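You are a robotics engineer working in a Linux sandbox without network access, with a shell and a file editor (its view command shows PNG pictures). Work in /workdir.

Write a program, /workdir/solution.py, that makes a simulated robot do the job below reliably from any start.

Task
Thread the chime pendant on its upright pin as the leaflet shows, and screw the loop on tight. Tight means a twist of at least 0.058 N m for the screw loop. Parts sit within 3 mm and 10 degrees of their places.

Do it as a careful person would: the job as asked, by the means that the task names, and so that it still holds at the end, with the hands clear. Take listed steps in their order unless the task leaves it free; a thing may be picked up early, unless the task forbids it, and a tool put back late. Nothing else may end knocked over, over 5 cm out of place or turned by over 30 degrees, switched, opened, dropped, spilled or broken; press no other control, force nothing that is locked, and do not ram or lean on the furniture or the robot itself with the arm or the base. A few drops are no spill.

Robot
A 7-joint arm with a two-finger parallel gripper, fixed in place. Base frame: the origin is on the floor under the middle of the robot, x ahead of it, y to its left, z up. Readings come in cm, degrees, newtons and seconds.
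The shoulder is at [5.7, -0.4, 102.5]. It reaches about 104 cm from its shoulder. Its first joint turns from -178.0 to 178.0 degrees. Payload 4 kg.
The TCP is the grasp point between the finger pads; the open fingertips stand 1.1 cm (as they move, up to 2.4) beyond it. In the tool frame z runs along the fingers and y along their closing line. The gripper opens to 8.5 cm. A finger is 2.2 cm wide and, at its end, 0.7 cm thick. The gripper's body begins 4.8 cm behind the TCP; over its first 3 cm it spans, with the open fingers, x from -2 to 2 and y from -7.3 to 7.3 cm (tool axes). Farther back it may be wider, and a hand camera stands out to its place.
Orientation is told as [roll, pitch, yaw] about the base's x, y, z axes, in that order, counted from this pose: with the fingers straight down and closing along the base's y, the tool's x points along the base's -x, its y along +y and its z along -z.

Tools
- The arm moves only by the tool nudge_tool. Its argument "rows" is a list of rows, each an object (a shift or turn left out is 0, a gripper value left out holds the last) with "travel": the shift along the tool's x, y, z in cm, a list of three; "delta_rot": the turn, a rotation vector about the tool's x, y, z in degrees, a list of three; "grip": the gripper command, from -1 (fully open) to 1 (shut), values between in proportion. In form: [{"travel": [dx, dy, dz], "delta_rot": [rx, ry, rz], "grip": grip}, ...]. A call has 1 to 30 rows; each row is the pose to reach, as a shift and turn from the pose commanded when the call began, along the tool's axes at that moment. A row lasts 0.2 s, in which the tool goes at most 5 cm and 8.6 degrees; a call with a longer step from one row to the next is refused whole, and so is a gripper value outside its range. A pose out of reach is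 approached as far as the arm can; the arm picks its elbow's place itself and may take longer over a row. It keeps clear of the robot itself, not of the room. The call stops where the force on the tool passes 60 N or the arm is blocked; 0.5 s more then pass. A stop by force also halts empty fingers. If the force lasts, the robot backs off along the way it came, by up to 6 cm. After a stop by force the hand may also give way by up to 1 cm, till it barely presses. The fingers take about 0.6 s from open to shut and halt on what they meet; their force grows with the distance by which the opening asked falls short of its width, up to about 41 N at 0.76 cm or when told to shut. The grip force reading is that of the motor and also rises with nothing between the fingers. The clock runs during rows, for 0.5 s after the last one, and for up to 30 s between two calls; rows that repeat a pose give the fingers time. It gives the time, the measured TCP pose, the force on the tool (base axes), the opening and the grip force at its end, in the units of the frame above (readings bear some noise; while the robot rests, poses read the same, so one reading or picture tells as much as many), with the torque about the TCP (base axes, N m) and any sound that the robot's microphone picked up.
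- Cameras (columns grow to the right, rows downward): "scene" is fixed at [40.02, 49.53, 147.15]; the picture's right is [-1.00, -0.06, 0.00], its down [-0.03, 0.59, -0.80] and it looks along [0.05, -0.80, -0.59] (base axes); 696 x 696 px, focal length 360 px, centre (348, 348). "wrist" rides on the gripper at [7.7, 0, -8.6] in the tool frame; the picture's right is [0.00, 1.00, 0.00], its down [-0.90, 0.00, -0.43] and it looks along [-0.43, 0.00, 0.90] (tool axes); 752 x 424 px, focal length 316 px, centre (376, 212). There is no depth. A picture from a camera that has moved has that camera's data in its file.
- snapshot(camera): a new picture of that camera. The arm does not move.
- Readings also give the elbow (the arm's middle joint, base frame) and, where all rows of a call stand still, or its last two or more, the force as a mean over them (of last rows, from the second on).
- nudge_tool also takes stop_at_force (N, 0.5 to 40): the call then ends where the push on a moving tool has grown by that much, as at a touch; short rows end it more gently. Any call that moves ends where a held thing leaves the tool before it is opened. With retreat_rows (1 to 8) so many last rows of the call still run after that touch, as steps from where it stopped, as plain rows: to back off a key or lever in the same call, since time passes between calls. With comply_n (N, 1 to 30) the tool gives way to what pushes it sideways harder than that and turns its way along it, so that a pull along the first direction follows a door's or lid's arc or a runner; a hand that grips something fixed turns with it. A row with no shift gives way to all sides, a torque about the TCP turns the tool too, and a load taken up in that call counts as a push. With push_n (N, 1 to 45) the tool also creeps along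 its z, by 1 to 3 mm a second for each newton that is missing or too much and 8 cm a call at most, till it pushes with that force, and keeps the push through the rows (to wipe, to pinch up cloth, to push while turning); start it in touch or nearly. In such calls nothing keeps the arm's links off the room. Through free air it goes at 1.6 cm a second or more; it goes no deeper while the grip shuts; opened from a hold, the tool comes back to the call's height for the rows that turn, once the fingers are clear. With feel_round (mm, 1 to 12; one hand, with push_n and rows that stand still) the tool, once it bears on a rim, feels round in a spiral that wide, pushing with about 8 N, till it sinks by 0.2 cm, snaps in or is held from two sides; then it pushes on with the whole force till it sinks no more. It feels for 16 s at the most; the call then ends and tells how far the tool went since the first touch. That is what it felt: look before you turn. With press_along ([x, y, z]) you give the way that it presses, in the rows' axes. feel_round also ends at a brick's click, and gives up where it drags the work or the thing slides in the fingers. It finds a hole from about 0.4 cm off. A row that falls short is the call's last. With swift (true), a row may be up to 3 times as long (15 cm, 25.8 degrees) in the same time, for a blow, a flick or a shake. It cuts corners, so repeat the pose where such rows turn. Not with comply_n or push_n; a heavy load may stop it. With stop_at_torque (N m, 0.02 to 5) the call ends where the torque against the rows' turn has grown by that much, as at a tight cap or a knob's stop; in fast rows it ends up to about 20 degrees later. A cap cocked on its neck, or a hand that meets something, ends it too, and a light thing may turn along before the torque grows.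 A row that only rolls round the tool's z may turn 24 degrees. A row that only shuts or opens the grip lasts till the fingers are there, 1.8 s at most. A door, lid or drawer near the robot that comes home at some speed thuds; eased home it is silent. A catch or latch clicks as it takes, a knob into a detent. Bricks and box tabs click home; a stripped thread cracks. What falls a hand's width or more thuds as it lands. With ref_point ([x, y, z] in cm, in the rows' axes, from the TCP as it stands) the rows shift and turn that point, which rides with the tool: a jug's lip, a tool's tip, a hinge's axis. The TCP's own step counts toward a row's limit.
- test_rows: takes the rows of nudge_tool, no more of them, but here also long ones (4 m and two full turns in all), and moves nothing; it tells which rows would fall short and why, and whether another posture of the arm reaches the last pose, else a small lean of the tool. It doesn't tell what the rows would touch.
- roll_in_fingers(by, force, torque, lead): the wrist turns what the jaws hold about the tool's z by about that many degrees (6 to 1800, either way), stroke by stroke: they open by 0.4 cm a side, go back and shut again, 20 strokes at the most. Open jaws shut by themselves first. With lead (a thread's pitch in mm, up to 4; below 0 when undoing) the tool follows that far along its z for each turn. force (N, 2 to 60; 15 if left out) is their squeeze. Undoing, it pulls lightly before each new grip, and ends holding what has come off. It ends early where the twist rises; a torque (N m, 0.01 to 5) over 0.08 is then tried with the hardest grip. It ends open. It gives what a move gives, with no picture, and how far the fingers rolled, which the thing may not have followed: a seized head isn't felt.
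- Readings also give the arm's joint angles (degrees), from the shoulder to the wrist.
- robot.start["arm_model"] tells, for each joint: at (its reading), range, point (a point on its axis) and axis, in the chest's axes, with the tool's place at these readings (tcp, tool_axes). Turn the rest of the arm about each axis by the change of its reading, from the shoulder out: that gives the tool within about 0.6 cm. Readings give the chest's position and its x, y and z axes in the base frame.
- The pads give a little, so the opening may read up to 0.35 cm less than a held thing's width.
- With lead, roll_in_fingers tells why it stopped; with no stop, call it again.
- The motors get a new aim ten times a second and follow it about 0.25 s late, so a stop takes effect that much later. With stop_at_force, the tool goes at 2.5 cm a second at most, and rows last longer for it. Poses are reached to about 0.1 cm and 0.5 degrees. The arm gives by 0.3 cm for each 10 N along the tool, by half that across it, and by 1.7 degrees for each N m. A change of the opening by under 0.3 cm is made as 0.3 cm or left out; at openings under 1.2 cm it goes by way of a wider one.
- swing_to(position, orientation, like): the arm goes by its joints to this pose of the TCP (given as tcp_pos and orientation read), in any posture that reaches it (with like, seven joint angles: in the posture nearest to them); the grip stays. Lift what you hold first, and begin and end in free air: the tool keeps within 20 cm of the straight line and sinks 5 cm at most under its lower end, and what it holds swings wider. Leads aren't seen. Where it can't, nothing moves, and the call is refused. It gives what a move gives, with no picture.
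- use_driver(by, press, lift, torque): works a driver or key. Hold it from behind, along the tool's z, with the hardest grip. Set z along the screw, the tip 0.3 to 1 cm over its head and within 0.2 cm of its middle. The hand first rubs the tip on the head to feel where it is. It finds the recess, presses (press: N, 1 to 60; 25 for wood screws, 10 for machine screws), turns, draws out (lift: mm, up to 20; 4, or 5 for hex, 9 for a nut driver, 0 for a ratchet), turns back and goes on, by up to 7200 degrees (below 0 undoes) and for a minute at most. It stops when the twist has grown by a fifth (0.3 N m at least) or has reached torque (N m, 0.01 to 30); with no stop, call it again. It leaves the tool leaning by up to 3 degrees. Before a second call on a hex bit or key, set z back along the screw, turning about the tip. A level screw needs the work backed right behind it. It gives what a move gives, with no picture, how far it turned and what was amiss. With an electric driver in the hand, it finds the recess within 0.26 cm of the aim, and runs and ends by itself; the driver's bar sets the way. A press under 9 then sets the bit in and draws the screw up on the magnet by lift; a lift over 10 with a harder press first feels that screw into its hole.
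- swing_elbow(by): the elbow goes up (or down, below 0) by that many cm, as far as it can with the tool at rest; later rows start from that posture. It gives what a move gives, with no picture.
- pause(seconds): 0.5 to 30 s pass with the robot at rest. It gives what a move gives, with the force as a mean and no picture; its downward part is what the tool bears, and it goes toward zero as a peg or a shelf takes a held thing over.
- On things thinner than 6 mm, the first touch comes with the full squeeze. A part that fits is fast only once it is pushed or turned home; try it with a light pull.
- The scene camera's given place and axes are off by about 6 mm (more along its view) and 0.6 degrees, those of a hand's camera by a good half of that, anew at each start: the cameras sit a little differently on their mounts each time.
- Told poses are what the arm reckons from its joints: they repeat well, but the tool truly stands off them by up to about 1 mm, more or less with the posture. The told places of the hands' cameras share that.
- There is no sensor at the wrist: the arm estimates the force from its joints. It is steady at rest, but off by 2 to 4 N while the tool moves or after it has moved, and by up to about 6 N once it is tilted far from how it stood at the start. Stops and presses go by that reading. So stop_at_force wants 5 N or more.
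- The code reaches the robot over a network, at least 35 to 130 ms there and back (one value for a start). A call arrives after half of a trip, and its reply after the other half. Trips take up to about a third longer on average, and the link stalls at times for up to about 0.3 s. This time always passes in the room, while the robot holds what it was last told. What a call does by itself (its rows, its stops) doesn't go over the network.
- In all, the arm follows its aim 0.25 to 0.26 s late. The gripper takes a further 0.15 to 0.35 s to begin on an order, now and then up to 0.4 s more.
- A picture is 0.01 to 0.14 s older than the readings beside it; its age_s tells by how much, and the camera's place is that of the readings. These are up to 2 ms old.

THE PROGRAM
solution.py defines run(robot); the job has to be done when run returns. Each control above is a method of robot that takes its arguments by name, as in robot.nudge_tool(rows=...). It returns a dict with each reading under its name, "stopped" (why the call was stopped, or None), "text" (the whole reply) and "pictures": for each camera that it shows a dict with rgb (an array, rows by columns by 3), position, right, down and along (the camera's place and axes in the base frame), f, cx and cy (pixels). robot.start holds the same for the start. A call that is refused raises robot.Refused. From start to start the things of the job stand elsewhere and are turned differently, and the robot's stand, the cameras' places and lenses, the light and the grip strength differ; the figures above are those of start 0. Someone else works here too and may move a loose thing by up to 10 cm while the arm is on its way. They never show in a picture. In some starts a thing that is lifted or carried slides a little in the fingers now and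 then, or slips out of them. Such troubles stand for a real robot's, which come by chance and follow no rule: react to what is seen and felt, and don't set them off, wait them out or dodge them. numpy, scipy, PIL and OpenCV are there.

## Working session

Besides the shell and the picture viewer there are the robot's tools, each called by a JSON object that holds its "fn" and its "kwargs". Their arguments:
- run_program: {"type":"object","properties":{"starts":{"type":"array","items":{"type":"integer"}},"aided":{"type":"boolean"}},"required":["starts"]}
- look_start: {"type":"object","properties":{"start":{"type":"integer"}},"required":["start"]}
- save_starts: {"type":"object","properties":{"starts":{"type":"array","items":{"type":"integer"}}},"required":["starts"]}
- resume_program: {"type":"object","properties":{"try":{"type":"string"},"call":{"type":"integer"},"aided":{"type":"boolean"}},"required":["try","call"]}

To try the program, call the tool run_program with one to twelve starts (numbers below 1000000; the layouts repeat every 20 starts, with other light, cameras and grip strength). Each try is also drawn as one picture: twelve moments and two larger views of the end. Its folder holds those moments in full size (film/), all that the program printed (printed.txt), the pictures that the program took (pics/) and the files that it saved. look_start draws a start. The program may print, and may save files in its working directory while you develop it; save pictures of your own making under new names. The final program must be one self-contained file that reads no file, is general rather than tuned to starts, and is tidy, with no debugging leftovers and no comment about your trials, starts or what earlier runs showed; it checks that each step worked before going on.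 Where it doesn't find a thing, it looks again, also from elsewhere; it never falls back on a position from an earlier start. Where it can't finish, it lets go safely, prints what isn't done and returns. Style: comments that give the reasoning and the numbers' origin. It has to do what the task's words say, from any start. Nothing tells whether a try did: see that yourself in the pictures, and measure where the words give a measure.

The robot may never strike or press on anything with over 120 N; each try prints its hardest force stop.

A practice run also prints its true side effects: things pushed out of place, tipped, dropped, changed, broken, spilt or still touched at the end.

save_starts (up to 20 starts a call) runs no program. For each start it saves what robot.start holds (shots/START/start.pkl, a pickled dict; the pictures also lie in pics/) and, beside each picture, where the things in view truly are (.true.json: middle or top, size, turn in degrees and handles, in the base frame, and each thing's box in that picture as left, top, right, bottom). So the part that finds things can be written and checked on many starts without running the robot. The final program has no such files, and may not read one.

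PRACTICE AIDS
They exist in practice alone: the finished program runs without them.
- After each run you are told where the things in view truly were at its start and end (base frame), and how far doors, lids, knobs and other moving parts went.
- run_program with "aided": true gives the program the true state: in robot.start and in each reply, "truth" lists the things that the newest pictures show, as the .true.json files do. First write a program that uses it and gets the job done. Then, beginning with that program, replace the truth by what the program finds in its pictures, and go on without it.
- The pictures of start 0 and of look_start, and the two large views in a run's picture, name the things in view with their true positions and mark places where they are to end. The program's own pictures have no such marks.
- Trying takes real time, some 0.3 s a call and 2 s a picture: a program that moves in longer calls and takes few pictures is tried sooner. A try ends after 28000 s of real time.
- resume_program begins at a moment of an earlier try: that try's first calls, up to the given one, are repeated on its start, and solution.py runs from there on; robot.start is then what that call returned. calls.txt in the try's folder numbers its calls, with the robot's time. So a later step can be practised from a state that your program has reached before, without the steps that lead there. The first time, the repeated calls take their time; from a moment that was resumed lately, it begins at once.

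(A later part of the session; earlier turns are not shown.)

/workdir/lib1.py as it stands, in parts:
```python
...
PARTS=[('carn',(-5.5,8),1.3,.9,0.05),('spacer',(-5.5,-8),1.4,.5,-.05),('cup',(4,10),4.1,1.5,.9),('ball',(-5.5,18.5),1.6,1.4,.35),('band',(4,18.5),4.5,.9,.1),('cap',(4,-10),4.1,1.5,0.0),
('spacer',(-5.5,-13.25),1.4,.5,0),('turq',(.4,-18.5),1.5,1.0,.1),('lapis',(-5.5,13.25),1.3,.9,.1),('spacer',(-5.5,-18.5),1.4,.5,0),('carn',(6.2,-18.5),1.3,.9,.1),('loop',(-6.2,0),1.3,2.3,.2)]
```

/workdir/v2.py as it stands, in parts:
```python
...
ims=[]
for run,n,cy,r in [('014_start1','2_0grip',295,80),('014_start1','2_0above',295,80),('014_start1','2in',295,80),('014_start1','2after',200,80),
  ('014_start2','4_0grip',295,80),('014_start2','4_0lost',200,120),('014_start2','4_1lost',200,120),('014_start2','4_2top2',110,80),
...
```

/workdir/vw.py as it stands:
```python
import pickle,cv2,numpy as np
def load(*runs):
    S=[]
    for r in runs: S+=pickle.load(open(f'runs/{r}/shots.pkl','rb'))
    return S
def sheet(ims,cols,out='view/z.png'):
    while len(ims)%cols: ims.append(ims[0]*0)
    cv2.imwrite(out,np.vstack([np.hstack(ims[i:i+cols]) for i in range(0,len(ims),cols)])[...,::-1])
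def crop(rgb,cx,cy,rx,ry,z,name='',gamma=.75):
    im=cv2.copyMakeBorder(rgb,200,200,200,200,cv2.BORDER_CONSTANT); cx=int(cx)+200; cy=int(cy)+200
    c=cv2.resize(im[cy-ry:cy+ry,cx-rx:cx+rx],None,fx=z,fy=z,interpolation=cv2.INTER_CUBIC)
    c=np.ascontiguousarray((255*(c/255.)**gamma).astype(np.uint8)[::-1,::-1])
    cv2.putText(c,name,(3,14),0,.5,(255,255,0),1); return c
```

View /workdir/view/z.png

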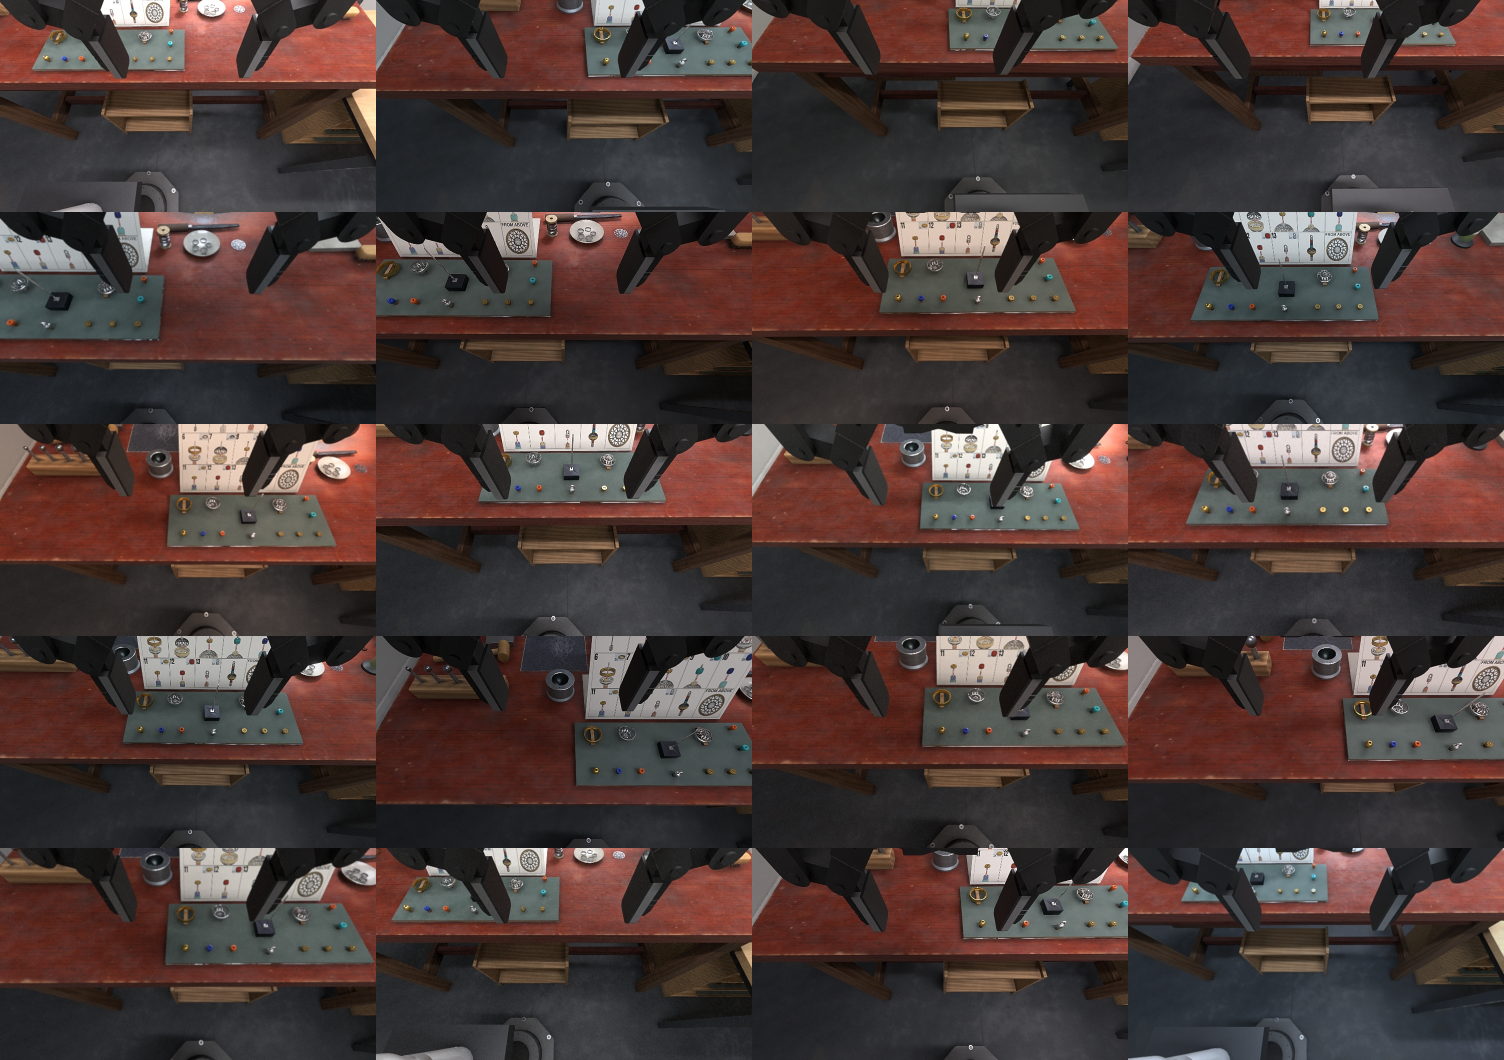

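```bash
cd /workdir && cat > an3.py <<'E'
from vw import *
from lib1 import *
for r in ('014_start0','014_start3','014_start7','013_start8'):
    S=load(r); A=[];B=[]
    for s in S:
        p=s['pic']; tp,R=s['pose']
        C=np.array([p['right'],p['down'],p['along']]).T
        A.append(R.T@(np.array(p['position'])-tp)); B.append(Rot.from_matrix(R.T@C@np.array([[0,1,0],[-.903,0,-.43],[-.43,0,.903]])).as_rotvec(degrees=True))
    A=np.array(A);B=np.array(B)
    print(r,A.mean(0).round(3),A.std(0).round(3),B.mean(0).round(3),B.std(0).round(3))
    print(np.c_[A,B][:12].round(2))
print(S[0]['pic'].keys(), S[0]['pic']['position'],S[0]['pic']['right'],S[0]['pose'][0])
E
python an3.py
```

```text
014_start0 [ 7.746  0.021 -8.609] [0.026 0.02  0.017] [-0.047 -0.089 -0.008] [0.042 0.031 0.032]
[[ 7.75  0.05 -8.64 -0.02 -0.12  0.02]
 [ 7.75  0.04 -8.64 -0.04 -0.11  0.03]
 [ 7.71  0.05 -8.65  0.04 -0.05 -0.06]
 [ 7.67  0.08 -8.64  0.1  -0.07 -0.01]
 [ 7.63  0.03 -8.6   0.05 -0.06 -0.01]
 [ 7.62 -0.05 -8.63  0.11  0.05 -0.02]
 [ 7.74  0.04 -8.61 -0.07 -0.1  -0.01]
 [ 7.73 -0.01 -8.6  -0.05 -0.1  -0.05]
 [ 7.77  0.   -8.59 -0.02 -0.07  0.01]
 [ 7.76 -0.01 -8.59 -0.15 -0.12  0.01]
 [ 7.77  0.04 -8.61 -0.01 -0.13 -0.01]
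 [ 7.75 -0.   -8.58 -0.06 -0.09  0.01]]
014_start3 [ 7.625e+00 -4.000e-03 -8.609e+00] [0.025 0.018 0.019] [-0.011  0.024  0.021] [0.032 0.033 0.032]
[[ 7.64  0.01 -8.61  0.    0.05 -0.03]
 [ 7.62 -0.01 -8.59  0.01 -0.    0.03]
 [ 7.66 -0.04 -8.58 -0.02  0.    0.1 ]
 [ 7.7  -0.04 -8.61 -0.04 -0.05  0.06]
 [ 7.73 -0.05 -8.6  -0.06 -0.09  0.02]
 [ 7.75  0.   -8.6   0.06 -0.1  -0.  ]
 [ 7.61  0.01 -8.58 -0.01  0.06  0.06]
 [ 7.63 -0.02 -8.59 -0.07 -0.01  0.02]
 [ 7.6  -0.01 -8.63 -0.05  0.03 -0.  ]
 [ 7.62  0.   -8.6   0.04  0.01 -0.01]
 [ 7.62 -0.01 -8.57  0.01  0.04  0.03]
 [ 7.62  0.02 -8.61 -0.01  0.06  0.02]]
014_start7 [ 7.729 -0.026 -8.609] [0.021 0.021 0.017] [-0.05   0.04  -0.035] [0.033 0.033 0.023]
[[ 7.75  0.02 -8.62 -0.01  0.02 -0.02]
 [ 7.71 -0.04 -8.65 -0.08  0.08 -0.05]
 [ 7.74  0.01 -8.61 -0.09 -0.04 -0.06]
 [ 7.7   0.06 -8.62 -0.04 -0.06 -0.04]
 [ 7.65  0.07 -8.62 -0.01 -0.08 -0.02]
 [ 7.63  0.02 -8.6   0.07 -0.12  0.01]
 [ 7.74 -0.02 -8.63 -0.07  0.03 -0.04]
 [ 7.73 -0.04 -8.61 -0.06  0.02 -0.02]
 [ 7.75 -0.02 -8.61 -0.07  0.01 -0.01]
 [ 7.74 -0.05 -8.58 -0.05  0.01 -0.01]
 [ 7.76 -0.06 -8.59 -0.09  0.01 -0.05]
 [ 7.76  0.   -8.6  -0.02  0.04 -0.03]]
013_start8 [ 7.686 -0.063 -8.607] [0.021 0.019 0.017] [ 0.035 -0.033 -0.009] [0.035 0.03  0.021]
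[[ 7.69 -0.06 -8.61  0.02 -0.04  0.01]
 [ 7.68 -0.07 -8.61  0.03 -0.1   0.02]
 [ 7.69 -0.05 -8.62  0.04 -0.01  0.02]
 [ 7.73 -0.04 -8.6  -0.03 -0.02 -0.01]
 [ 7.76 -0.   -8.63  0.05  0.04 -0.04]
 [ 7.72 -0.01 -8.6   0.01 -0.04 -0.03]
 [ 7.72 -0.04 -8.57  0.08 -0.07 -0.01]
 [ 7.68 -0.06 -8.61  0.03 -0.02 -0.02]
 [ 7.67 -0.06 -8.57  0.06 -0.   -0.06]
 [ 7.71 -0.07 -8.64  0.09  0.03 -0.03]
 [ 7.68 -0.08 -8.6   0.08 -0.06 -0.02]
 [ 7.67 -0.05 -8.62  0.07 -0.07  0.  ]]
dict_keys(['position', 'right', 'down', 'along', 'f', 'cx', 'cy', 'age_s', 'rgb']) [ 41.06  -3.34 128.6 ] [-4.241e-01  9.057e-01 -3.000e-04] [ 4.801e+01 -2.000e-02  1.200e+02]
```

```bash
cd /workdir && python -c "import cv2,scipy,numpy; print(cv2.__version__,scipy.__version__,numpy.__version__)"; cat > cal.py <<'E'
import numpy as np, cv2, itertools, time
from scipy.spatial.transform import Rotation as Rot
from scipy.optimize import least_squares
from scipy.sparse import coo_matrix
from scipy.sparse.csgraph import connected_components
class View:
    def __init__(s,pic,mount=np.zeros(6)):
        s.pic=pic; s.rgb=pic['rgb']; s.f=pic['f']; s.c=np.array([pic['cx'],pic['cy']])-.5
        A=Rot.from_matrix(np.array([pic['right'],pic['down'],pic['along']]).T).as_matrix()
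        s.C=np.array(pic['position'])+A@mount[:3]; s.R=A@Rot.from_rotvec(mount[3:],degrees=True).as_matrix()
    def px(s,P):
        q=(np.asarray(P)-s.C)@s.R; return q[...,:2]/q[...,2:]*s.f+s.c
    def ray(s,uv):
        uv=np.asarray(uv,float); d=np.concatenate([(uv-s.c)/s.f,np.ones(uv.shape[:-1]+(1,))],-1)@s.R.T
        return d/np.linalg.norm(d,axis=-1,keepdims=True)
    def hit(s,uv,z):
        d=s.ray(uv); return s.C+d*((z-s.C[2])/d[...,2:])
def calibrate(pics,verbose=False,prior=(.5,.5)):
    sift=cv2.SIFT_create(1200,contrastThreshold=.012,enable_precise_upscale=True)
    F=[sift.detectAndCompute(cv2.cvtColor(p['rgb'],cv2.COLOR_RGB2GRAY),None) for p in pics]
    uv=[np.array([k.pt for k in f[0]]) for f in F]; first=np.cumsum([0]+[len(u) for u in uv]); V=[View(p) for p in pics]
    links=[]
    for i,j in itertools.combinations(range(len(pics)),2):
        m=np.array([(a.queryIdx,a.trainIdx) for a,b in cv2.BFMatcher().knnMatch(F[i][1],F[j][1],k=2) if a.distance<.75*b.distance],int).reshape(-1,2)
        a,b=uv[i][m[:,0]],uv[j][m[:,1]]; n=np.cross(V[i].ray(a),V[j].ray(b))
        gap=np.abs(n@(V[i].C-V[j].C))/np.linalg.norm(n,axis=1)
        links.append((m+first[[i,j]])[(gap<1.5)&(np.linalg.norm(a-b,axis=1)>4)])
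    L=np.vstack(links); _,track=connected_components(coo_matrix((np.ones(len(L)),L.T),shape=(first[-1],)*2),directed=False)
    cam=np.repeat(np.arange(len(pics)),np.diff(first)); uv=np.vstack(uv)
    def miss(mount,keep):
        V=[View(p,mount) for p in pics]; d=np.zeros((keep.sum(),3)); c=cam[keep]; t=np.unique(track[keep],return_inverse=True)[1]
        for i,v in enumerate(V): d[c==i]=v.ray(uv[keep][c==i])
        C=np.array([v.C for v in V])[c]; Q=np.eye(3)-d[:,:,None]*d[:,None]
        A=np.zeros((t.max()+1,3,3)); B=np.zeros((t.max()+1,3,1)); np.add.at(A,t,Q); np.add.at(B,t,Q@C[:,:,None])
        X=np.linalg.solve(A+1e-9*np.eye(3),B)[t,:,0]-C
        return (X/np.linalg.norm(X,axis=1,keepdims=True)-d)*V[0].f, X+C
    def enough(keep): return keep&(np.bincount(track[keep],minlength=track.max()+1)[track]>=3)
    mount=np.zeros(6); keep=enough(np.ones(len(uv),bool))
    for tol in (25,4,1.5,1):
        e,X=miss(mount,keep); bad=np.zeros(track.max()+1,bool); bad[track[keep][np.linalg.norm(e,axis=1)>tol]]=True
        use=keep&~bad[track]
        r=least_squares(lambda m:np.r_[miss(m,use)[0].ravel(),m[:3]/prior[0],m[3:]/prior[1]],mount,loss='soft_l1',f_scale=tol/4,diff_step=None); mount=r.x
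        if verbose: print(tol,use.sum(),keep.sum(),np.bincount(cam[use]),mount.round(3),np.sqrt(np.mean(r.fun**2)*1.5).round(2))
    return mount,use.sum(),np.sqrt(np.mean(r.fun**2)*1.5)
if __name__=='__main__':
    from vw import load
    np.set_printoptions(suppress=True,linewidth=200)
    for r in ('013_start8','013_start13','013_start1','013_start3','013_start4','013_start6'):
        S=load(r); P=[s['pic'] for s in S[:12]]; t=time.time(); print(r)
        print(*calibrate(P,True),time.time()-t)
        print(*calibrate([P[i] for i in (1,2,3,8,9,10)]))
        print(*calibrate([P[i] for i in (0,4,5,6,7,11)]))
    for r in ('014_start1','014_start3'):
        S=load(r); print(r,*calibrate([s['pic'] for s in S[:8]]))
E
python cal.py
```

```text
4.12.0 1.16.1 2.3.5
013_start8
25 3927 5936 [352 285 457 274 171 340 256 411 354 332 308 387] [-0.107 -0.631 -0.22  -0.161  0.304 -0.087] 3.11
4 3083 5936 [281 252 344 248 154 262 173 308 289 236 254 282] [-0.047 -0.562 -0.189 -0.037  0.196 -0.029] 0.4
1.5 2845 5936 [249 235 319 235 143 245 157 285 265 219 230 263] [-0.046 -0.567 -0.193 -0.041  0.191 -0.033] 0.23
1 2683 5936 [233 215 302 220 132 233 145 271 259 208 212 253] [-0.045 -0.566 -0.19  -0.037  0.191 -0.033] 0.2
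[-0.04513334 -0.56584646 -0.19009407 -0.03672599  0.19111875 -0.03268513] 2683 0.20167195184384087 1.6830074787139893
[-0.0538198  -0.55681473 -0.17005889  0.00574564  0.22603731 -0.12793449] 1015 0.17973057285541927
[-0.04778563 -0.5074956  -0.19607439 -0.00152539  0.21499855  0.02203577] 910 0.19264821205861415
013_start13
25 2566 3820 [205 191 306 177 113 216 182 292 228 193 216 247] [-0.018 -0.112  0.145  0.26   0.123 -0.119] 3.29
4 1914 3820 [152 162 221 153 102 150 113 220 177 125 169 170] [-0.057 -0.309  0.166 -0.02   0.12   0.018] 0.54
1.5 1607 3820 [127 133 186 129  87 136  89 183 149 102 142 144] [-0.063 -0.304  0.171 -0.008  0.141  0.005] 0.27
1 1425 3820 [112 118 164 108  79 121  83 164 138  89 122 127] [-0.069 -0.305  0.162 -0.008  0.15   0.005] 0.2
[-0.06851055 -0.30470052  0.16221007 -0.00787485  0.15044407  0.00510329] 1425 0.1963045650280371 1.0590722560882568
[-0.02874147 -0.25608911  0.27171286  0.10330806  0.11679127  0.03085925] 483 0.17650796599151192
[-0.07069198 -0.27863138  0.12684865  0.0331471   0.17861925  0.00188617] 488 0.20509267739641288
013_start1
25 3161 4809 [187 213 392 225 164 267 217 349 304 281 241 321] [-0.197 -0.038  0.135 -0.06   0.261  0.083] 2.82
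4 2501 4809 [146 193 292 204 150 205 147 271 251 188 201 253] [-0.137 -0.048  0.193 -0.063  0.152  0.034] 0.52
1.5 2146 4809 [118 172 242 178 129 175 126 242 224 166 161 213] [-0.139 -0.049  0.187 -0.066  0.153  0.029] 0.27
1 2009 4809 [107 162 221 167 119 164 118 231 215 159 150 196] [-0.142 -0.052  0.183 -0.07   0.162  0.024] 0.23
[-0.14194819 -0.05156522  0.18319407 -0.07003411  0.16209355  0.02448004] 2009 0.2273821036261317 1.2482130527496338
[-0.10041642 -0.09321879  0.30870003 -0.10450435  0.08600843  0.21692016] 778 0.20524427568065742
[-0.11279041 -0.07543416  0.157383   -0.06457887  0.08531347 -0.03417382] 504 0.18864544931318347
013_start3
25 2448 3551 [ 51 168 286 273 140 249 221 207 241 244 150 218] [-0.613 -0.076 -0.026 -0.223 -0.445  0.208] 2.39
4 2163 3551 [ 48 143 239 241 132 204 184 189 221 219 143 200] [-0.641 -0.108  0.065 -0.23  -0.469  0.226] 0.49
1.5 1902 3551 [ 39 129 210 215 113 185 165 166 188 194 119 179] [-0.638 -0.116  0.07  -0.241 -0.478  0.239] 0.27
1 1731 3551 [ 36 119 191 186 104 169 147 153 173 181 107 165] [-0.636 -0.116  0.074 -0.241 -0.483  0.246] 0.21
[-0.63585618 -0.1164784   0.0735713  -0.24062155 -0.48342006  0.24643277] 1731 0.2082284371457654 1.2893381118774414
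[-0.63147728 -0.08440525  0.15330049 -0.15894771 -0.46270753  0.20864417] 752 0.19526000466340057
[-0.68898736 -0.09164467  0.06074095 -0.27126792 -0.39967778  0.30282853] 379 0.1852075388545003
013_start4
25 3717 5681 [247 276 460 237 190 336 227 374 362 350 252 406] [-0.041  0.225  0.485  0.087  0.239 -0.404] 3.12
4 2844 5681 [181 223 343 206 167 241 164 277 281 262 188 311] [ 0.091  0.264  0.458  0.141 -0.018 -0.339] 0.43
1.5 2596 5681 [161 199 319 190 154 218 145 261 257 242 165 285] [ 0.086  0.281  0.455  0.168 -0.003 -0.337] 0.26
1 2383 5681 [140 181 300 174 136 200 133 242 243 226 145 263] [ 0.09   0.288  0.457  0.178 -0.008 -0.338] 0.22
[ 0.08994409  0.28786511  0.45650446  0.1777115  -0.00845821 -0.33843788] 2383 0.21917466241592098 1.6025536060333252
[ 0.09371368  0.22879902  0.38465442  0.04965185 -0.02574973 -0.33554301] 956 0.21195346640708385
[ 0.09803305  0.27124927  0.48326318  0.15177713 -0.04212712 -0.35597351] 773 0.2046920862113212
013_start6
25 3308 4939 [217 209 417 220 155 253 223 377 309 287 254 387] [ 0.088 -0.07  -0.238 -0.447  0.156  0.174] 3.44
4 2565 4939 [173 187 318 196 139 184 153 276 241 209 199 290] [ 0.135 -0.047 -0.224 -0.436  0.036  0.284] 0.47
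1.5 2188 4939 [134 155 267 170 121 155 130 240 212 179 166 259] [ 0.137 -0.047 -0.227 -0.436  0.032  0.287] 0.25
1 2008 4939 [111 140 246 155 106 145 120 227 199 163 153 243] [ 0.141 -0.044 -0.226 -0.432  0.025  0.287] 0.2
[ 0.14072284 -0.04437108 -0.22550745 -0.43234914  0.02533033  0.28679302] 2008 0.19720841640200737 1.619553804397583
[ 0.11404952 -0.0207721  -0.23606692 -0.39166709  0.09102959  0.26287651] 726 0.17961521413784357
[ 0.14390854 -0.06063265 -0.20457    -0.45938927  0.01230481  0.2592177 ] 620 0.1965074126905417
014_start1 [-0.13125553  0.02346844 -0.05252459 -0.12313618  0.13186374 -0.01826311] 830 0.18251210042759625
014_start3 [-0.69355175 -0.09350177  0.07969091 -0.24526777 -0.36981673  0.21817446] 652 0.18215310560051018
```

```bash
cd /workdir && cat > data.py <<'E'
import pickle,os,numpy as np,cv2
from cal import *
from vw import load,sheet
from lib1 import PARTS,tip
np.set_printoptions(suppress=True,linewidth=200,precision=2)
if not os.path.exists('mounts.pkl'):
    M={}
    for s in (1,3,4,6,8,13): M[s]=calibrate([x['pic'] for x in load(f'013_start{s}')[:12]])[0]
    for s in (0,2,5,7): M[s]=calibrate([x['pic'] for x in load(f'014_start{s}')[:9]])[0]
    pickle.dump(M,open('mounts.pkl','wb'))
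M=pickle.load(open('mounts.pkl','rb'))
def run(r):
    S=load(r); m=M[int(r.split('start')[1])]
    pin=np.array([t for t in S[0]['truth'] if t['name']=='bead board'][0]['centre'][:2])
    for s in S: s['v']=View(s['pic'],m)
    return {s['name']:s for s in S},pin
def face(v,P,half,n=400,gamma=.7):
    "picture resampled on a plane through P square to the line of sight; up = world z"
    d=(P-v.C)/np.linalg.norm(P-v.C); a=v.R[:,0]-d*(d@v.R[:,0]) if abs(d[2])>.985 else np.cross([0,0,1],d); a=-a/np.linalg.norm(a); b=np.cross(d,a)
    g=(np.arange(n)+.5)/n*2*half-half; Q=P+g[None,:,None]*a+g[:,None,None]*b
    uv=v.px(Q).astype(np.float32); im=cv2.remap(v.rgb,uv[...,0],uv[...,1],cv2.INTER_CUBIC)
    im=(255*np.clip(im/max(np.percentile(im,99.5),1),0,1)**gamma).astype(np.uint8)
    def to(X):
        X=np.asarray(X,float)-v.C; X=v.C+X*(((P-v.C)@d)/(X@d))[...,None]-P
        return (np.stack([X@a,X@b],-1)+half)/(2*half)*n-.5
    return np.ascontiguousarray(im),to
def dots(im,uv,col=(0,255,0),r=1):
    for p in uv: cv2.circle(im,tuple(int(round(x*16)) for x in p),r*16,col,-1,cv2.LINE_AA,4)
E
cat > v3.py <<'E'
from data import *
import sys
D,pin=run(sys.argv[1]); ims=[]
for k in map(int,sys.argv[2:]):
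    name,off,d,H,low=PARTS[k]; P=np.r_[pin+off,91.9+H/2]; half=2.6 if d>3 else 1.5 if name=='loop' else 1.1
    for n in ('top','hover','grip'):
        im,to=face(D[f'{k}_0{n}']['v'],P,half,330)
        for x in np.arange(-2.5,2.6,.5):
            q=int((x+half)/2/half*330); cv2.line(im,(q,0),(q,6),(255,255,0)); cv2.line(im,(0,q),(6,q),(255,255,0))
        dots(im,to([P+[0,0,H/2],P-[0,0,H/2]])); ims.append(im)
sheet(ims,6)
E
python v3.py 014_start1 0 1 3 7 8 11 2 5 4 6
```

```text
(no output)
```

View /workdir/view/z.png

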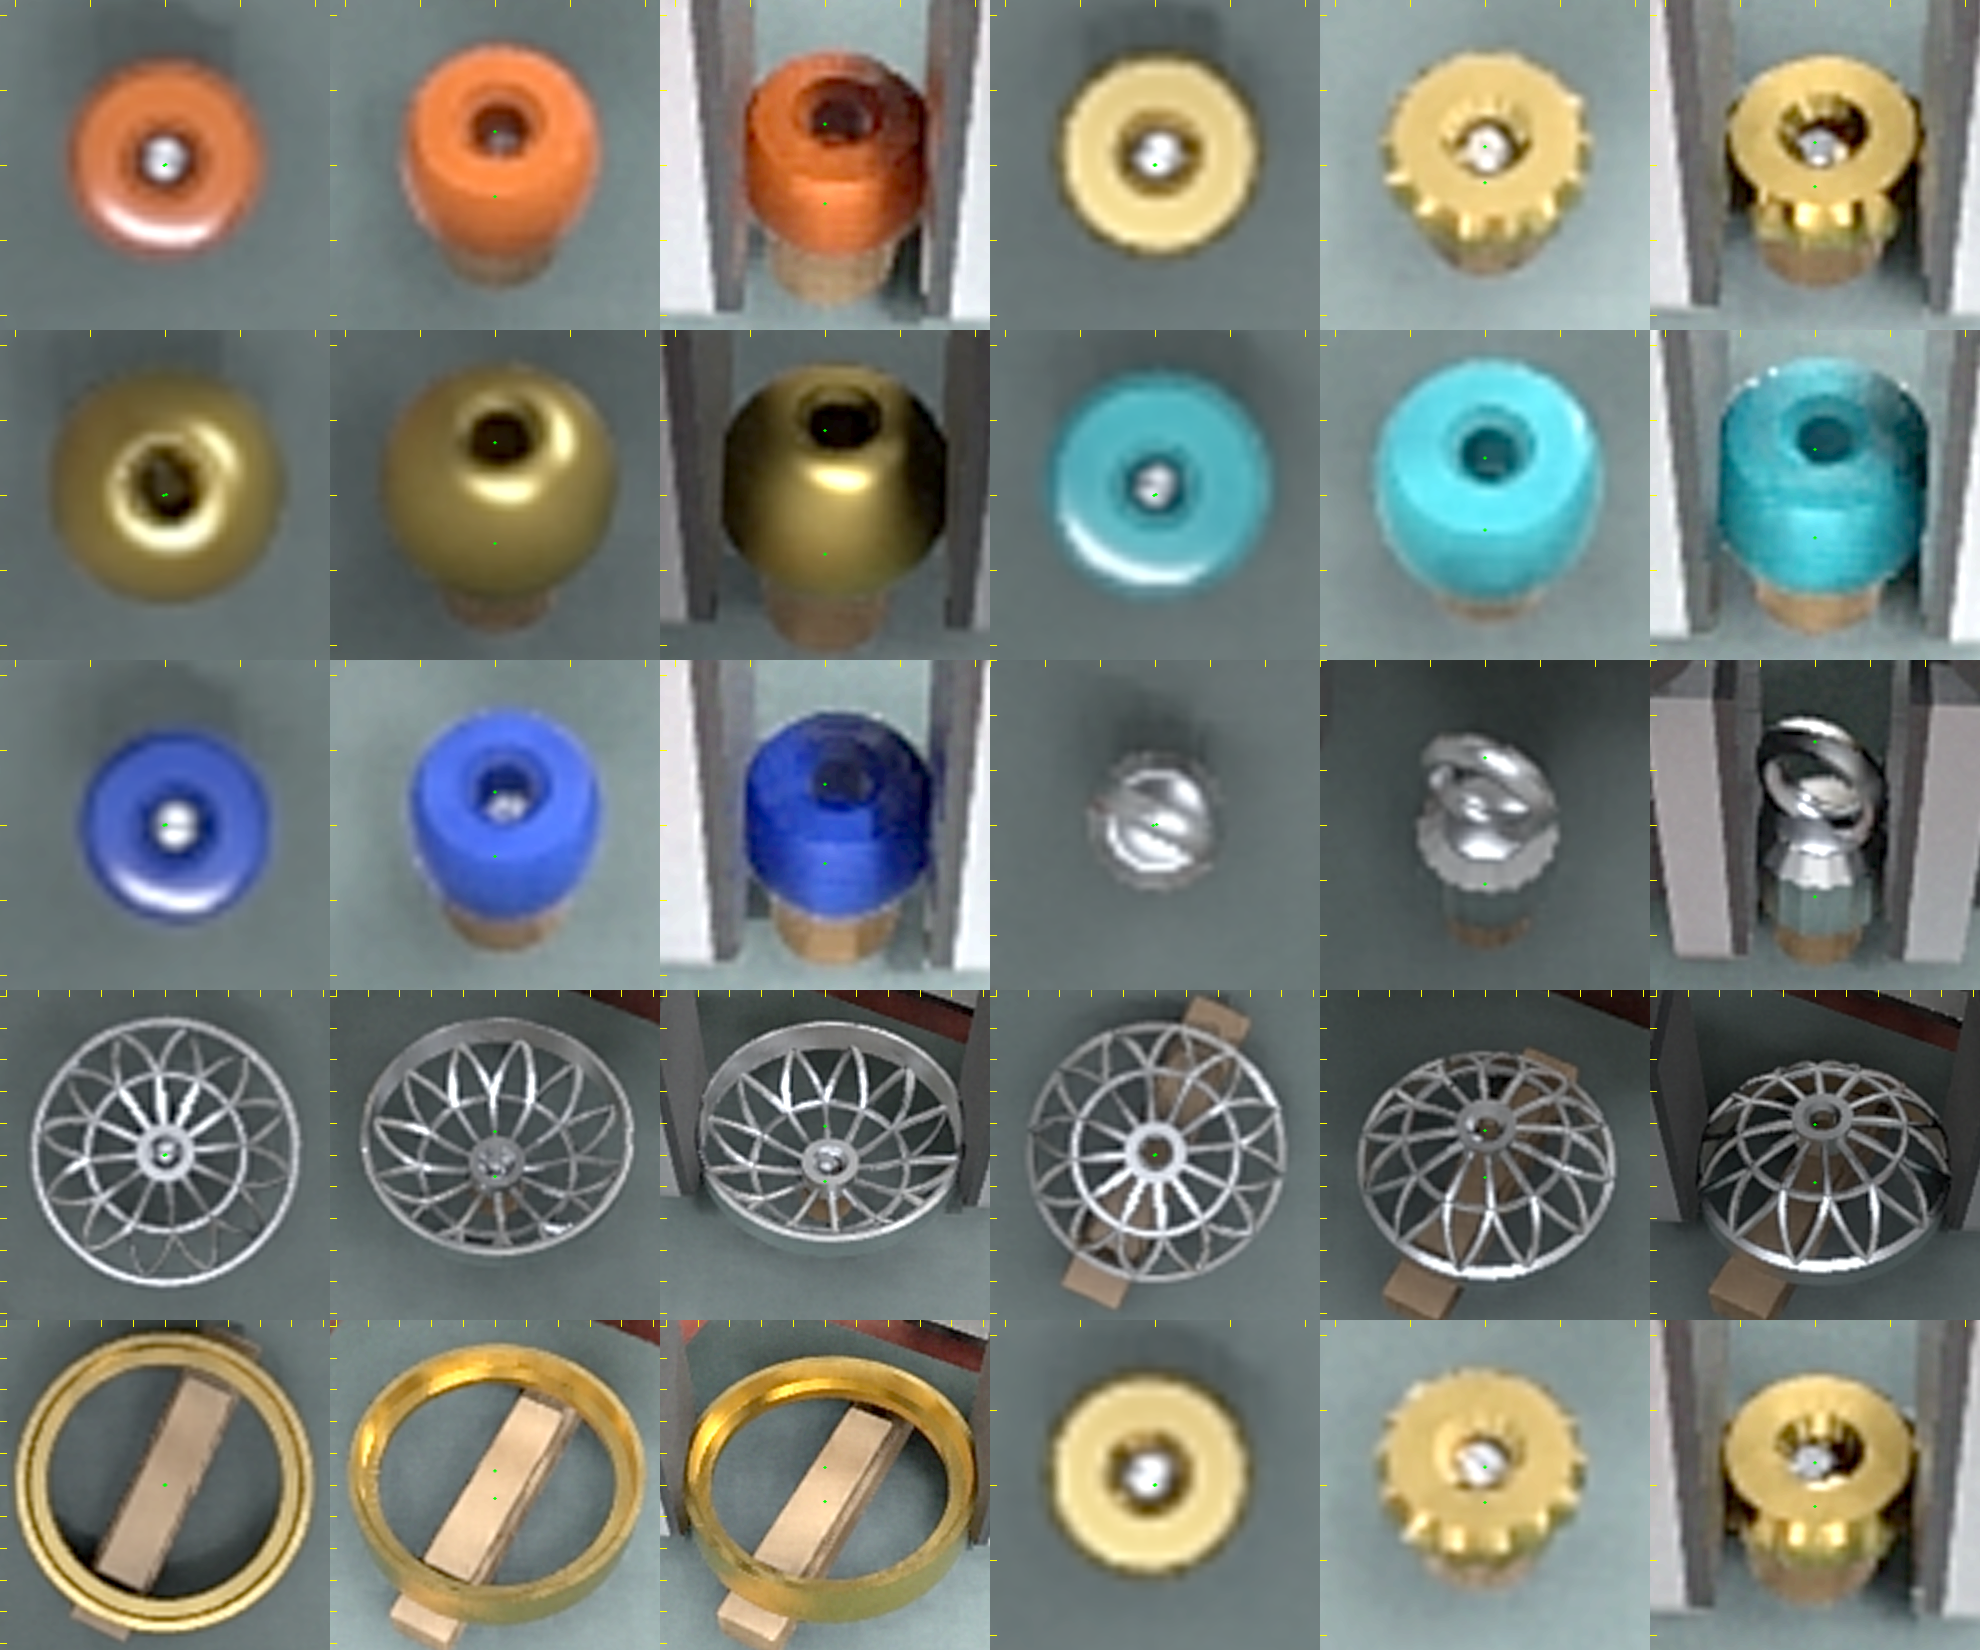

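```bash
cd /workdir && cat > fit.py <<'E'
import numpy as np, cv2
from scipy.spatial.transform import Rotation as Rot
from scipy.optimize import minimize
from scipy.ndimage import map_coordinates
UP=np.array([0,0,1.])
def unit(v): return v/np.linalg.norm(v,axis=-1,keepdims=True)
TINT=dict(orange=(1,-.5,-.5),blue=(-.5,-.5,1),teal=(-1,.5,.5),gold=(0,1,-1),silver=(0,0,1))
def felt_colour(rgb):
    im=cv2.blur(rgb,(9,9))[::4,::4].reshape(-1,3).astype(float)+1
    g=im[:,1]/np.sqrt(im[:,0]*im[:,2])
    return np.median(im[(g>1.06)&(g<1.3)&(im[:,1]>35)],axis=0)
def field(v,tint):
    if not hasattr(v,'fields'): v.fields={}
    if tint not in v.fields:
        phi=cv2.GaussianBlur((v.rgb/v.felt*v.felt.mean()@TINT[tint]).astype(np.float32),(0,0),.6)
        g=np.dstack([cv2.Scharr(phi,-1,1,0),cv2.Scharr(phi,-1,0,1)]); m=(g**2).sum(2)
        v.fields[tint]=g/np.sqrt(cv2.GaussianBlur(m,(0,0),2.5)+9*np.median(m))[...,None]
    return v.fields[tint]
def circle(r,h,n=36):
    t=np.arange(n)*2*np.pi/n; return np.c_[r*np.cos(t),r*np.sin(t),np.full(n,h)]
def along(uv):
    t=unit(np.roll(uv,-1,0)-np.roll(uv,1,0)); n=np.c_[t[:,1],-t[:,0]]
    return n*np.sign(((uv-uv.mean(0))*n).sum())
def outline(shape,c,R,v):
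    eye=(v.C-c)@R; scale=v.f/np.linalg.norm(eye); U=[];N=[]
    if shape.get('mirror') and eye[2]<0: R=R*[1,-1,-1]; eye=eye*[1,-1,-1]
    if 'hull' in shape:
        p=cv2.convexHull(v.px(c+np.vstack([circle(r,s*h) for r,h in shape['hull'] for s in (1,-1)])@R.T).astype(np.float32))[:,0].astype(float)
        p=np.vstack([p,p[:1]]); s=np.r_[0,np.cumsum(np.linalg.norm(np.diff(p,axis=0),axis=1))]; t=np.arange(64)/64*s[-1]
        uv=np.c_[np.interp(t,s,p[:,0]),np.interp(t,s,p[:,1])]; U.append(uv); N.append(along(uv))
    for kind,r,h,n,*rest in shape.get('rings',()):
        p=circle(r,h,n)
        if kind=='eye': p=circle(r,0,n)[:,[0,2,1]]+[0,0,h]
        uv=v.px(c+p@R.T); nn=along(uv)
        if kind in('wire','eye'): w=rest[0]*scale; U+=[uv+w*nn,uv-w*nn]; N+=[nn,-nn]
        elif kind=='near': k=p[:,:2]@unit(eye[:2])>-.2*r; U.append(uv[k]); N.append(nn[k])
        else: U.append(uv); N.append(nn if kind=='disc' else -nn)
    return np.vstack(U),np.vstack(N)
def sample(G,uv):
    h,w=G.shape[:2]; u=np.clip(uv[...,0],0,w-1.001); v=np.clip(uv[...,1],0,h-1.001); i=v.astype(int); j=u.astype(int); a=(u-j)[...,None]; b=(v-i)[...,None]
    return ((G[i,j]*(1-a)+G[i,j+1]*a)*(1-b)+(G[i+1,j]*(1-a)+G[i+1,j+1]*a)*b)*((u==uv[...,0])&(v==uv[...,1]))[...,None]
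def match(shape,c,R,views,shifts=np.zeros((1,3))):
    tot=0
    for v in views:
        uv,n=outline(shape,c,R,v)
        tot=tot-(sample(field(v,shape['tint']),uv+(v.px(c+shifts)-v.px(c))[:,None])*n).sum(2).mean(1)
    return tot/len(views)
def refine(shape,c,R,views,moves,turns=()):
    moves=np.reshape(moves,(-1,3)); turns=np.reshape(turns,(-1,3)); k=len(moves); n=k+len(turns)
    pose=lambda x:(c+x[:k]@moves*.05,Rot.from_rotvec(x[k:]@turns*.05).as_matrix()@R)
    r=minimize(lambda x:-match(shape,*pose(x),views)[0],np.zeros(n),method='Nelder-Mead',options=dict(initial_simplex=np.vstack([np.zeros(n),np.eye(n)]),xatol=.04,fatol=1e-3))
    return (*pose(r.x),-r.fun)
def grid(axes,reach,step):
    g=np.arange(-round(reach/step),round(reach/step)+1)*step
    return np.stack(np.meshgrid(*[g]*len(axes)),-1).reshape(-1,len(axes))@np.array(axes,float)
bead=lambda t,R,H:dict(tint=t,mirror=True,hull=[(R-.12,H),(R-.03,H/2),(R,0)],rings=[('hole',.22,H-.05,16)])
SH=dict(carn=bead('orange',.65,.45),lapis=bead('blue',.65,.45),turq=bead('teal',.75,.5),
 spacer=dict(tint='gold',mirror=True,hull=[(.63,.25),(.68,0)],rings=[('hole',.27,.25,16)]),
 ball=dict(tint='gold',mirror=True,hull=[(.36,.7),(.58,.53),(.73,.28),(.78,0)],rings=[('hole',.24,.62,16)]),
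 band=dict(tint='gold',mirror=True,hull=[(2.25,.45)],rings=[('hole',1.9,0,48)]),
 cup=dict(tint='silver',rings=[('wire',2.0,.75,48,.05),('wire',1.2,-.4,24,.04),('disc',.42,-.45,16),('hole',.22,-.45,8)]),
 cap=dict(tint='silver',rings=[('wire',2.0,-.4,48,.05),('wire',1.2,.4,24,.04),('disc',.42,.75,16),('hole',.22,.75,8)]),
 loop=dict(tint='silver',rings=[('near',.6,-.3,40),('eye',.5,.5,12,.13)]))
E
cat > tune.py <<'E'
from data import *
from fit import *
import copy,sys
RUNS=['013_start8','013_start13','014_start0','014_start1','014_start2','014_start3','014_start5','014_start7']
def getrun(r):
    D,pin=run(r); felt=felt_colour(D['cal0']['v'].rgb)
    for s in D.values(): s['v'].felt=felt
    return D,pin
def R0(name): return Rot.from_euler('z',90,degrees=True).as_matrix()
def views(D,k,P):
    V=[D[n]['v'] for n in (f'{k}_0top',f'{k}_0hover',f'{k}_0grip','cal0','cal2') if n in D]
    return [v for v in V if (np.abs(v.px(P)-[376,212])<[340,190]).all()]
if __name__=='__main__':
    ims=[]
    for r in RUNS:
        D,pin=getrun(r); print(r,D['cal0']['v'].felt)
        for k,(name,off,d,H,low) in enumerate(PARTS):
            P=np.r_[pin+off,91.9+H/2]; V=views(D,k,P); g=grid(np.eye(3),.3,.06)
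            c=P+g[match(SH[name],P,R0(name),V,g).argmax()]; c,R,s=refine(SH[name],c,R0(name),V,np.eye(3))
            print(f'  {name:7s}',((c-P)*10).round(1),round(s,2),np.array([match(SH[name],c,R,[v])[0] for v in V]))
            if r==sys.argv[1] and k not in (6,9,10):
                for n in ('hover','grip'):
                    v=D[f'{k}_0{n}']['v']; im,to=face(v,c,2.6 if d>3 else 1.5 if name=='loop' else 1.1,330)
                    dots(im,to(v.C+10*v.ray(outline(SH[name],c,R,v)[0]))); ims.append(im)
        if r=='014_start1': break
    sheet(ims,6)
E
time python tune.py 013_start8
```

```text
013_start8 [84. 84. 74.]
  carn    [ 0.6 -1.   0.5] 1.22 [1.31 0.92 1.38 1.26]
  spacer  [ 2.  -0.6 -2.1] 0.73 [ 1.18  0.94  0.96 -0.15]
  cup     [ 0.2 -1.1  0.4] 0.49 [0.61 0.51 0.46 0.39]
  ball    [ 0.7 -0.5 -0.5] 1.03 [1.22 0.8  1.09 0.99]
  band    [ 1.  -0.5 -0.5] 1.18 [1.27 1.09 1.23 1.14]
  cap     [ 0.4 -0.8  1.6] 0.5 [0.58 0.35 0.43 0.63]
  spacer  [ 0.6 -0.4 -0.1] 1.13 [1.18 0.95 1.26]
  turq    [ 0.5 -0.8  0.3] 1.19 [1.33 0.97 1.27]
  lapis   [ 0.6 -1.3  0.4] 1.21 [1.33 0.96 1.35 1.21]
  spacer  [ 0.4 -0.7  0. ] 1.13 [1.2  0.97 1.22]
  carn    [ 0.3 -0.8  0.4] 1.2 [1.31 1.12 1.17]
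  loop    [ 0.8 -1.5  0.4] 0.41 [0.68 0.13 0.26 0.58]
013_start13 [73. 83. 81.]
  carn    [-1.  -0.1  0.1] 1.27 [1.39 1.01 1.39 1.29]
  spacer  [-1.2 -0.1  0.3] 0.95 [1.2  1.02 1.29 0.28]
  cup     [-1.1 -0.4 -0.7] 0.51 [0.75 0.62 0.38 0.29]
  ball    [-0.9 -0.3  0.1] 1.1 [1.26 0.78 1.26 1.1 ]
  band    [-0.7  0.  -0.4] 1.24 [1.31 1.12 1.31 1.23]
  cap     [-1.  -0.2  0.8] 0.47 [0.57 0.28 0.43 0.59]
  spacer  [-1.2  0.4 -0.2] 1.15 [1.21 1.02 1.21]
  turq    [-1.2 -0.1 -0.3] 1.24 [1.39 1.02 1.3 ]
  lapis   [-0.9 -0.5  0.1] 1.28 [1.4  1.04 1.4  1.27]
  spacer  [-1.3  0.  -0.4] 1.14 [1.18 1.04 1.19]
  carn    [-1.4 -0.1 -0.1] 1.25 [1.37 1.16 1.23]
  loop    [-0.8 -0.5 -0.2] 0.45 [0.76 0.19 0.28 0.56]
014_start0 [ 94. 103.  99.]
  carn    [ 0.3  1.1 -4. ] 1.3 [1.4  1.37 1.06 1.38 1.32]
  spacer  [ 1.5  1.  -5.7] 0.89 [ 1.22  1.2   1.04  1.25 -0.28]
  cup     [ 0.3  1.2 -3.9] 0.52 [0.73 0.71 0.41 0.37 0.37]
  ball    [ 0.2  1.1 -4.1] 1.11 [1.29 1.26 0.84 1.14 1.02]
  band    [ 0.1  0.9 -3.5] 0.88 [1.28 1.21 0.76 0.67 0.51]
  cap     [ 0.7  0.9 -2.7] 0.52 [0.64 0.64 0.33 0.47]
  spacer  [ 2.1  2.  -6.9] 0.84 [0.88 1.17 0.99 0.31]
  turq    [ 0.7  0.9 -4. ] 1.26 [1.23 1.4  1.11 1.31]
  lapis   [ 0.   0.9 -3.8] 1.28 [1.36 1.41 0.98 1.37 1.28]
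  spacer  [ 1.   0.9 -4.7] 1.16 [1.35 1.21 0.93]
  carn    [ 1.1  0.6 -4.4] 1.26 [1.33 1.35 1.12 1.23]
  loop    [ 0.7  2.8 -3.6] 0.4 [0.52 0.26 0.41 0.46 0.36]
014_start1 [73. 85. 85.]
  carn    [ 0.3 -0.1  0.9] 1.27 [1.44 1.37 0.87 1.37 1.3 ]
  spacer  [ 1.3  0.1 -0.8] 0.96 [1.29 1.25 0.95 1.28 0.06]
  cup     [ 0.3 -0.2  0.8] 0.56 [0.71 0.71 0.43 0.48 0.45]
  ball    [ 0.5 -0.   0.8] 1.14 [1.35 1.3  0.78 1.21 1.04]
  band    [ 0.5 -0.1  1.2] 0.99 [1.32 1.31 1.02 0.69 0.61]
  cap     [0.5 0.  2. ] 0.55 [0.73 0.69 0.23 0.53]
  spacer  [ 1.5  0.9 -1.2] 0.89 [1.09 1.23 0.93 0.31]
  turq    [0.8 0.  0.7] 1.25 [1.21 1.4  1.06 1.34]
  lapis   [ 0.2 -0.8  1.4] 1.32 [1.38 1.42 1.12 1.38 1.31]
  spacer  [0.7 0.2 0.6] 1.15 [1.36 1.21 0.89]
  carn    [0.8 0.1 0.8] 1.27 [1.41 1.37 1.   1.29]
  loop    [0.8 0.1 0.6] 0.4 [0.27 0.79 0.15 0.27 0.55]
real	0m7.795s
user	0m7.625s
sys	0m0.341s
```

View /workdir/view/z.png

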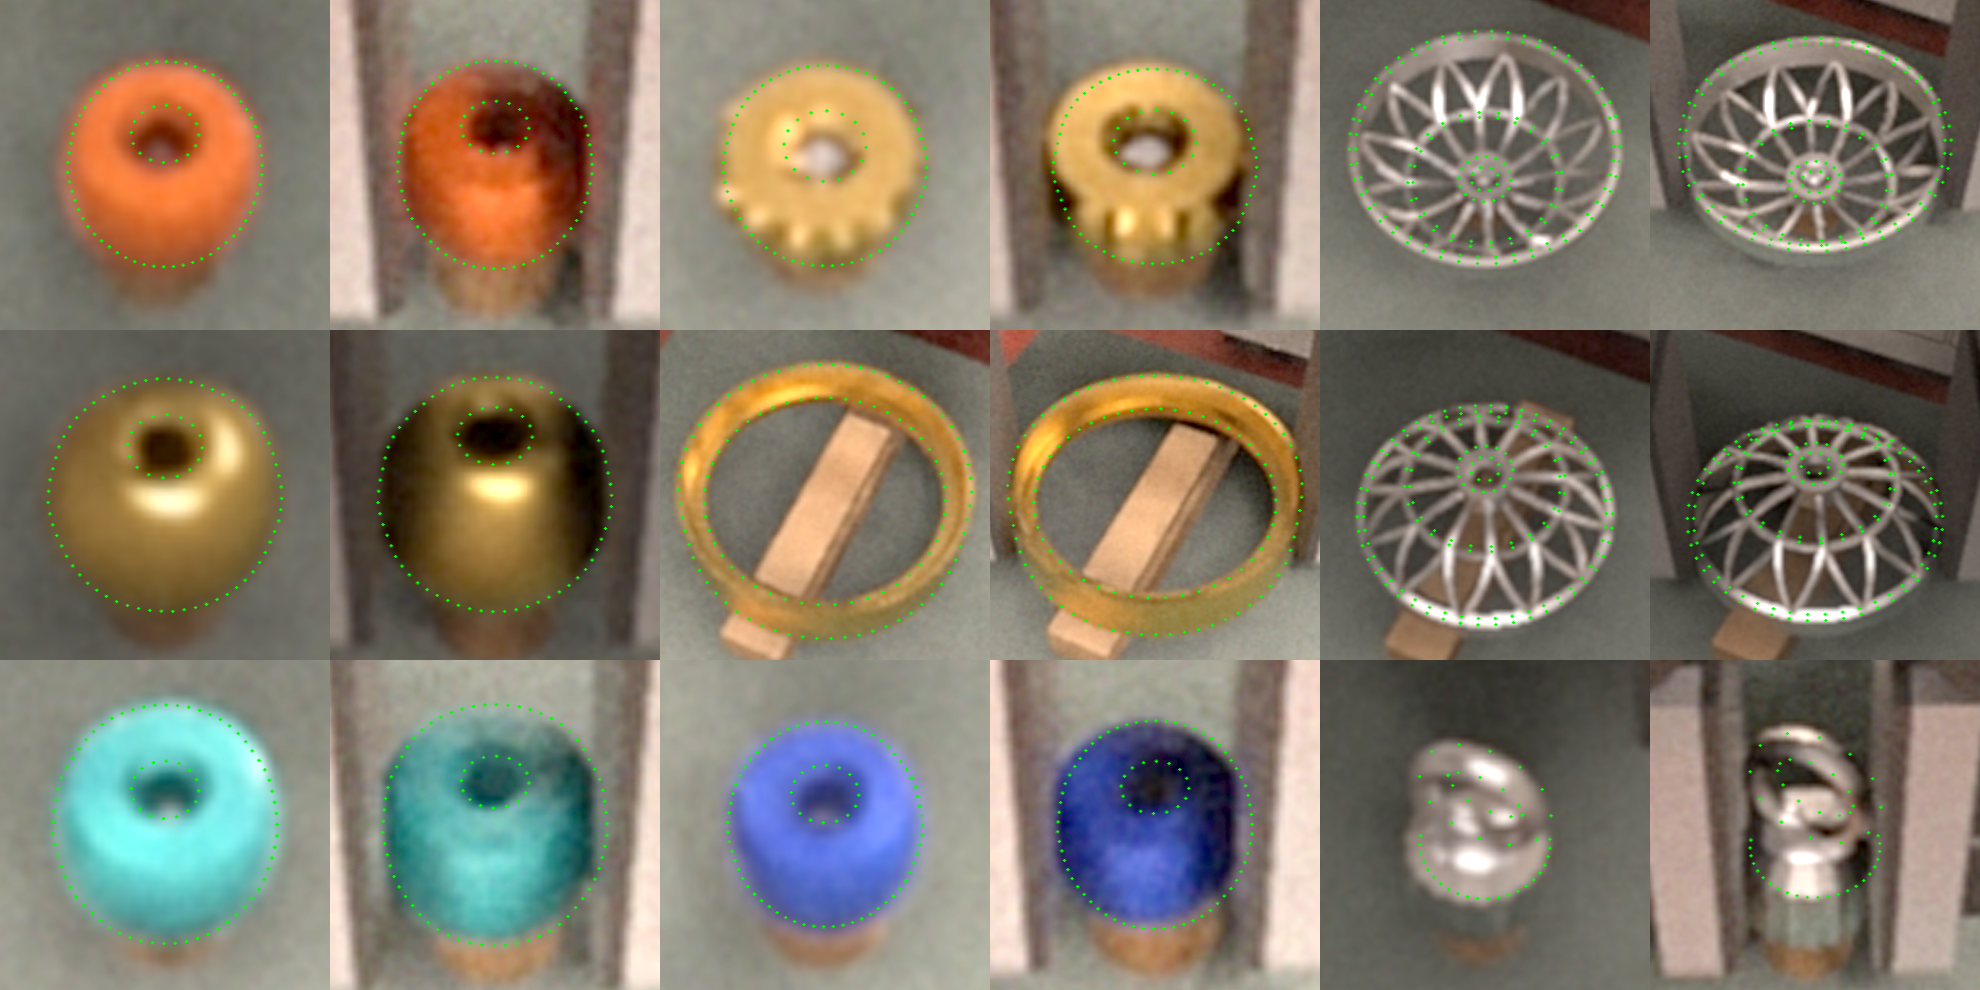

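```bash
cd /workdir && cat > v4.py <<'E'
from tune import *
ims=[]
for r in ['013_start13','014_start0','014_start1','014_start3','014_start7']:
    D,pin=getrun(r); P=np.r_[pin+[-6.2,0],91.9+1.15]
    c=np.r_[pin+PARTS[0][1],92.35]; V=views(D,0,c); g=grid(np.eye(3),.54,.09); c2=refine(SH['carn'],c+g[match(SH['carn'],c,np.eye(3),V,g).argmax()],np.eye(3),V,np.eye(3))[0]; P+=c2-c
    for n in ('cal0','cal2','cal3','11_0hover','11_0grip','11_0above'):
        v=D[n if n in D else '11above']['v']; Q=P
        if 'above' in n: g=D['11_0grip']['v']; Q=v.C+v.R@g.R.T@(P-g.C)
        im,to=face(v,Q,1.5,300); dots(im,to([Q+[0,0,h] for h in (-1.15,0,1.15)])); ims.append(im)
sheet(ims,6)
E
python v4.py
```

```text
(no output)
```

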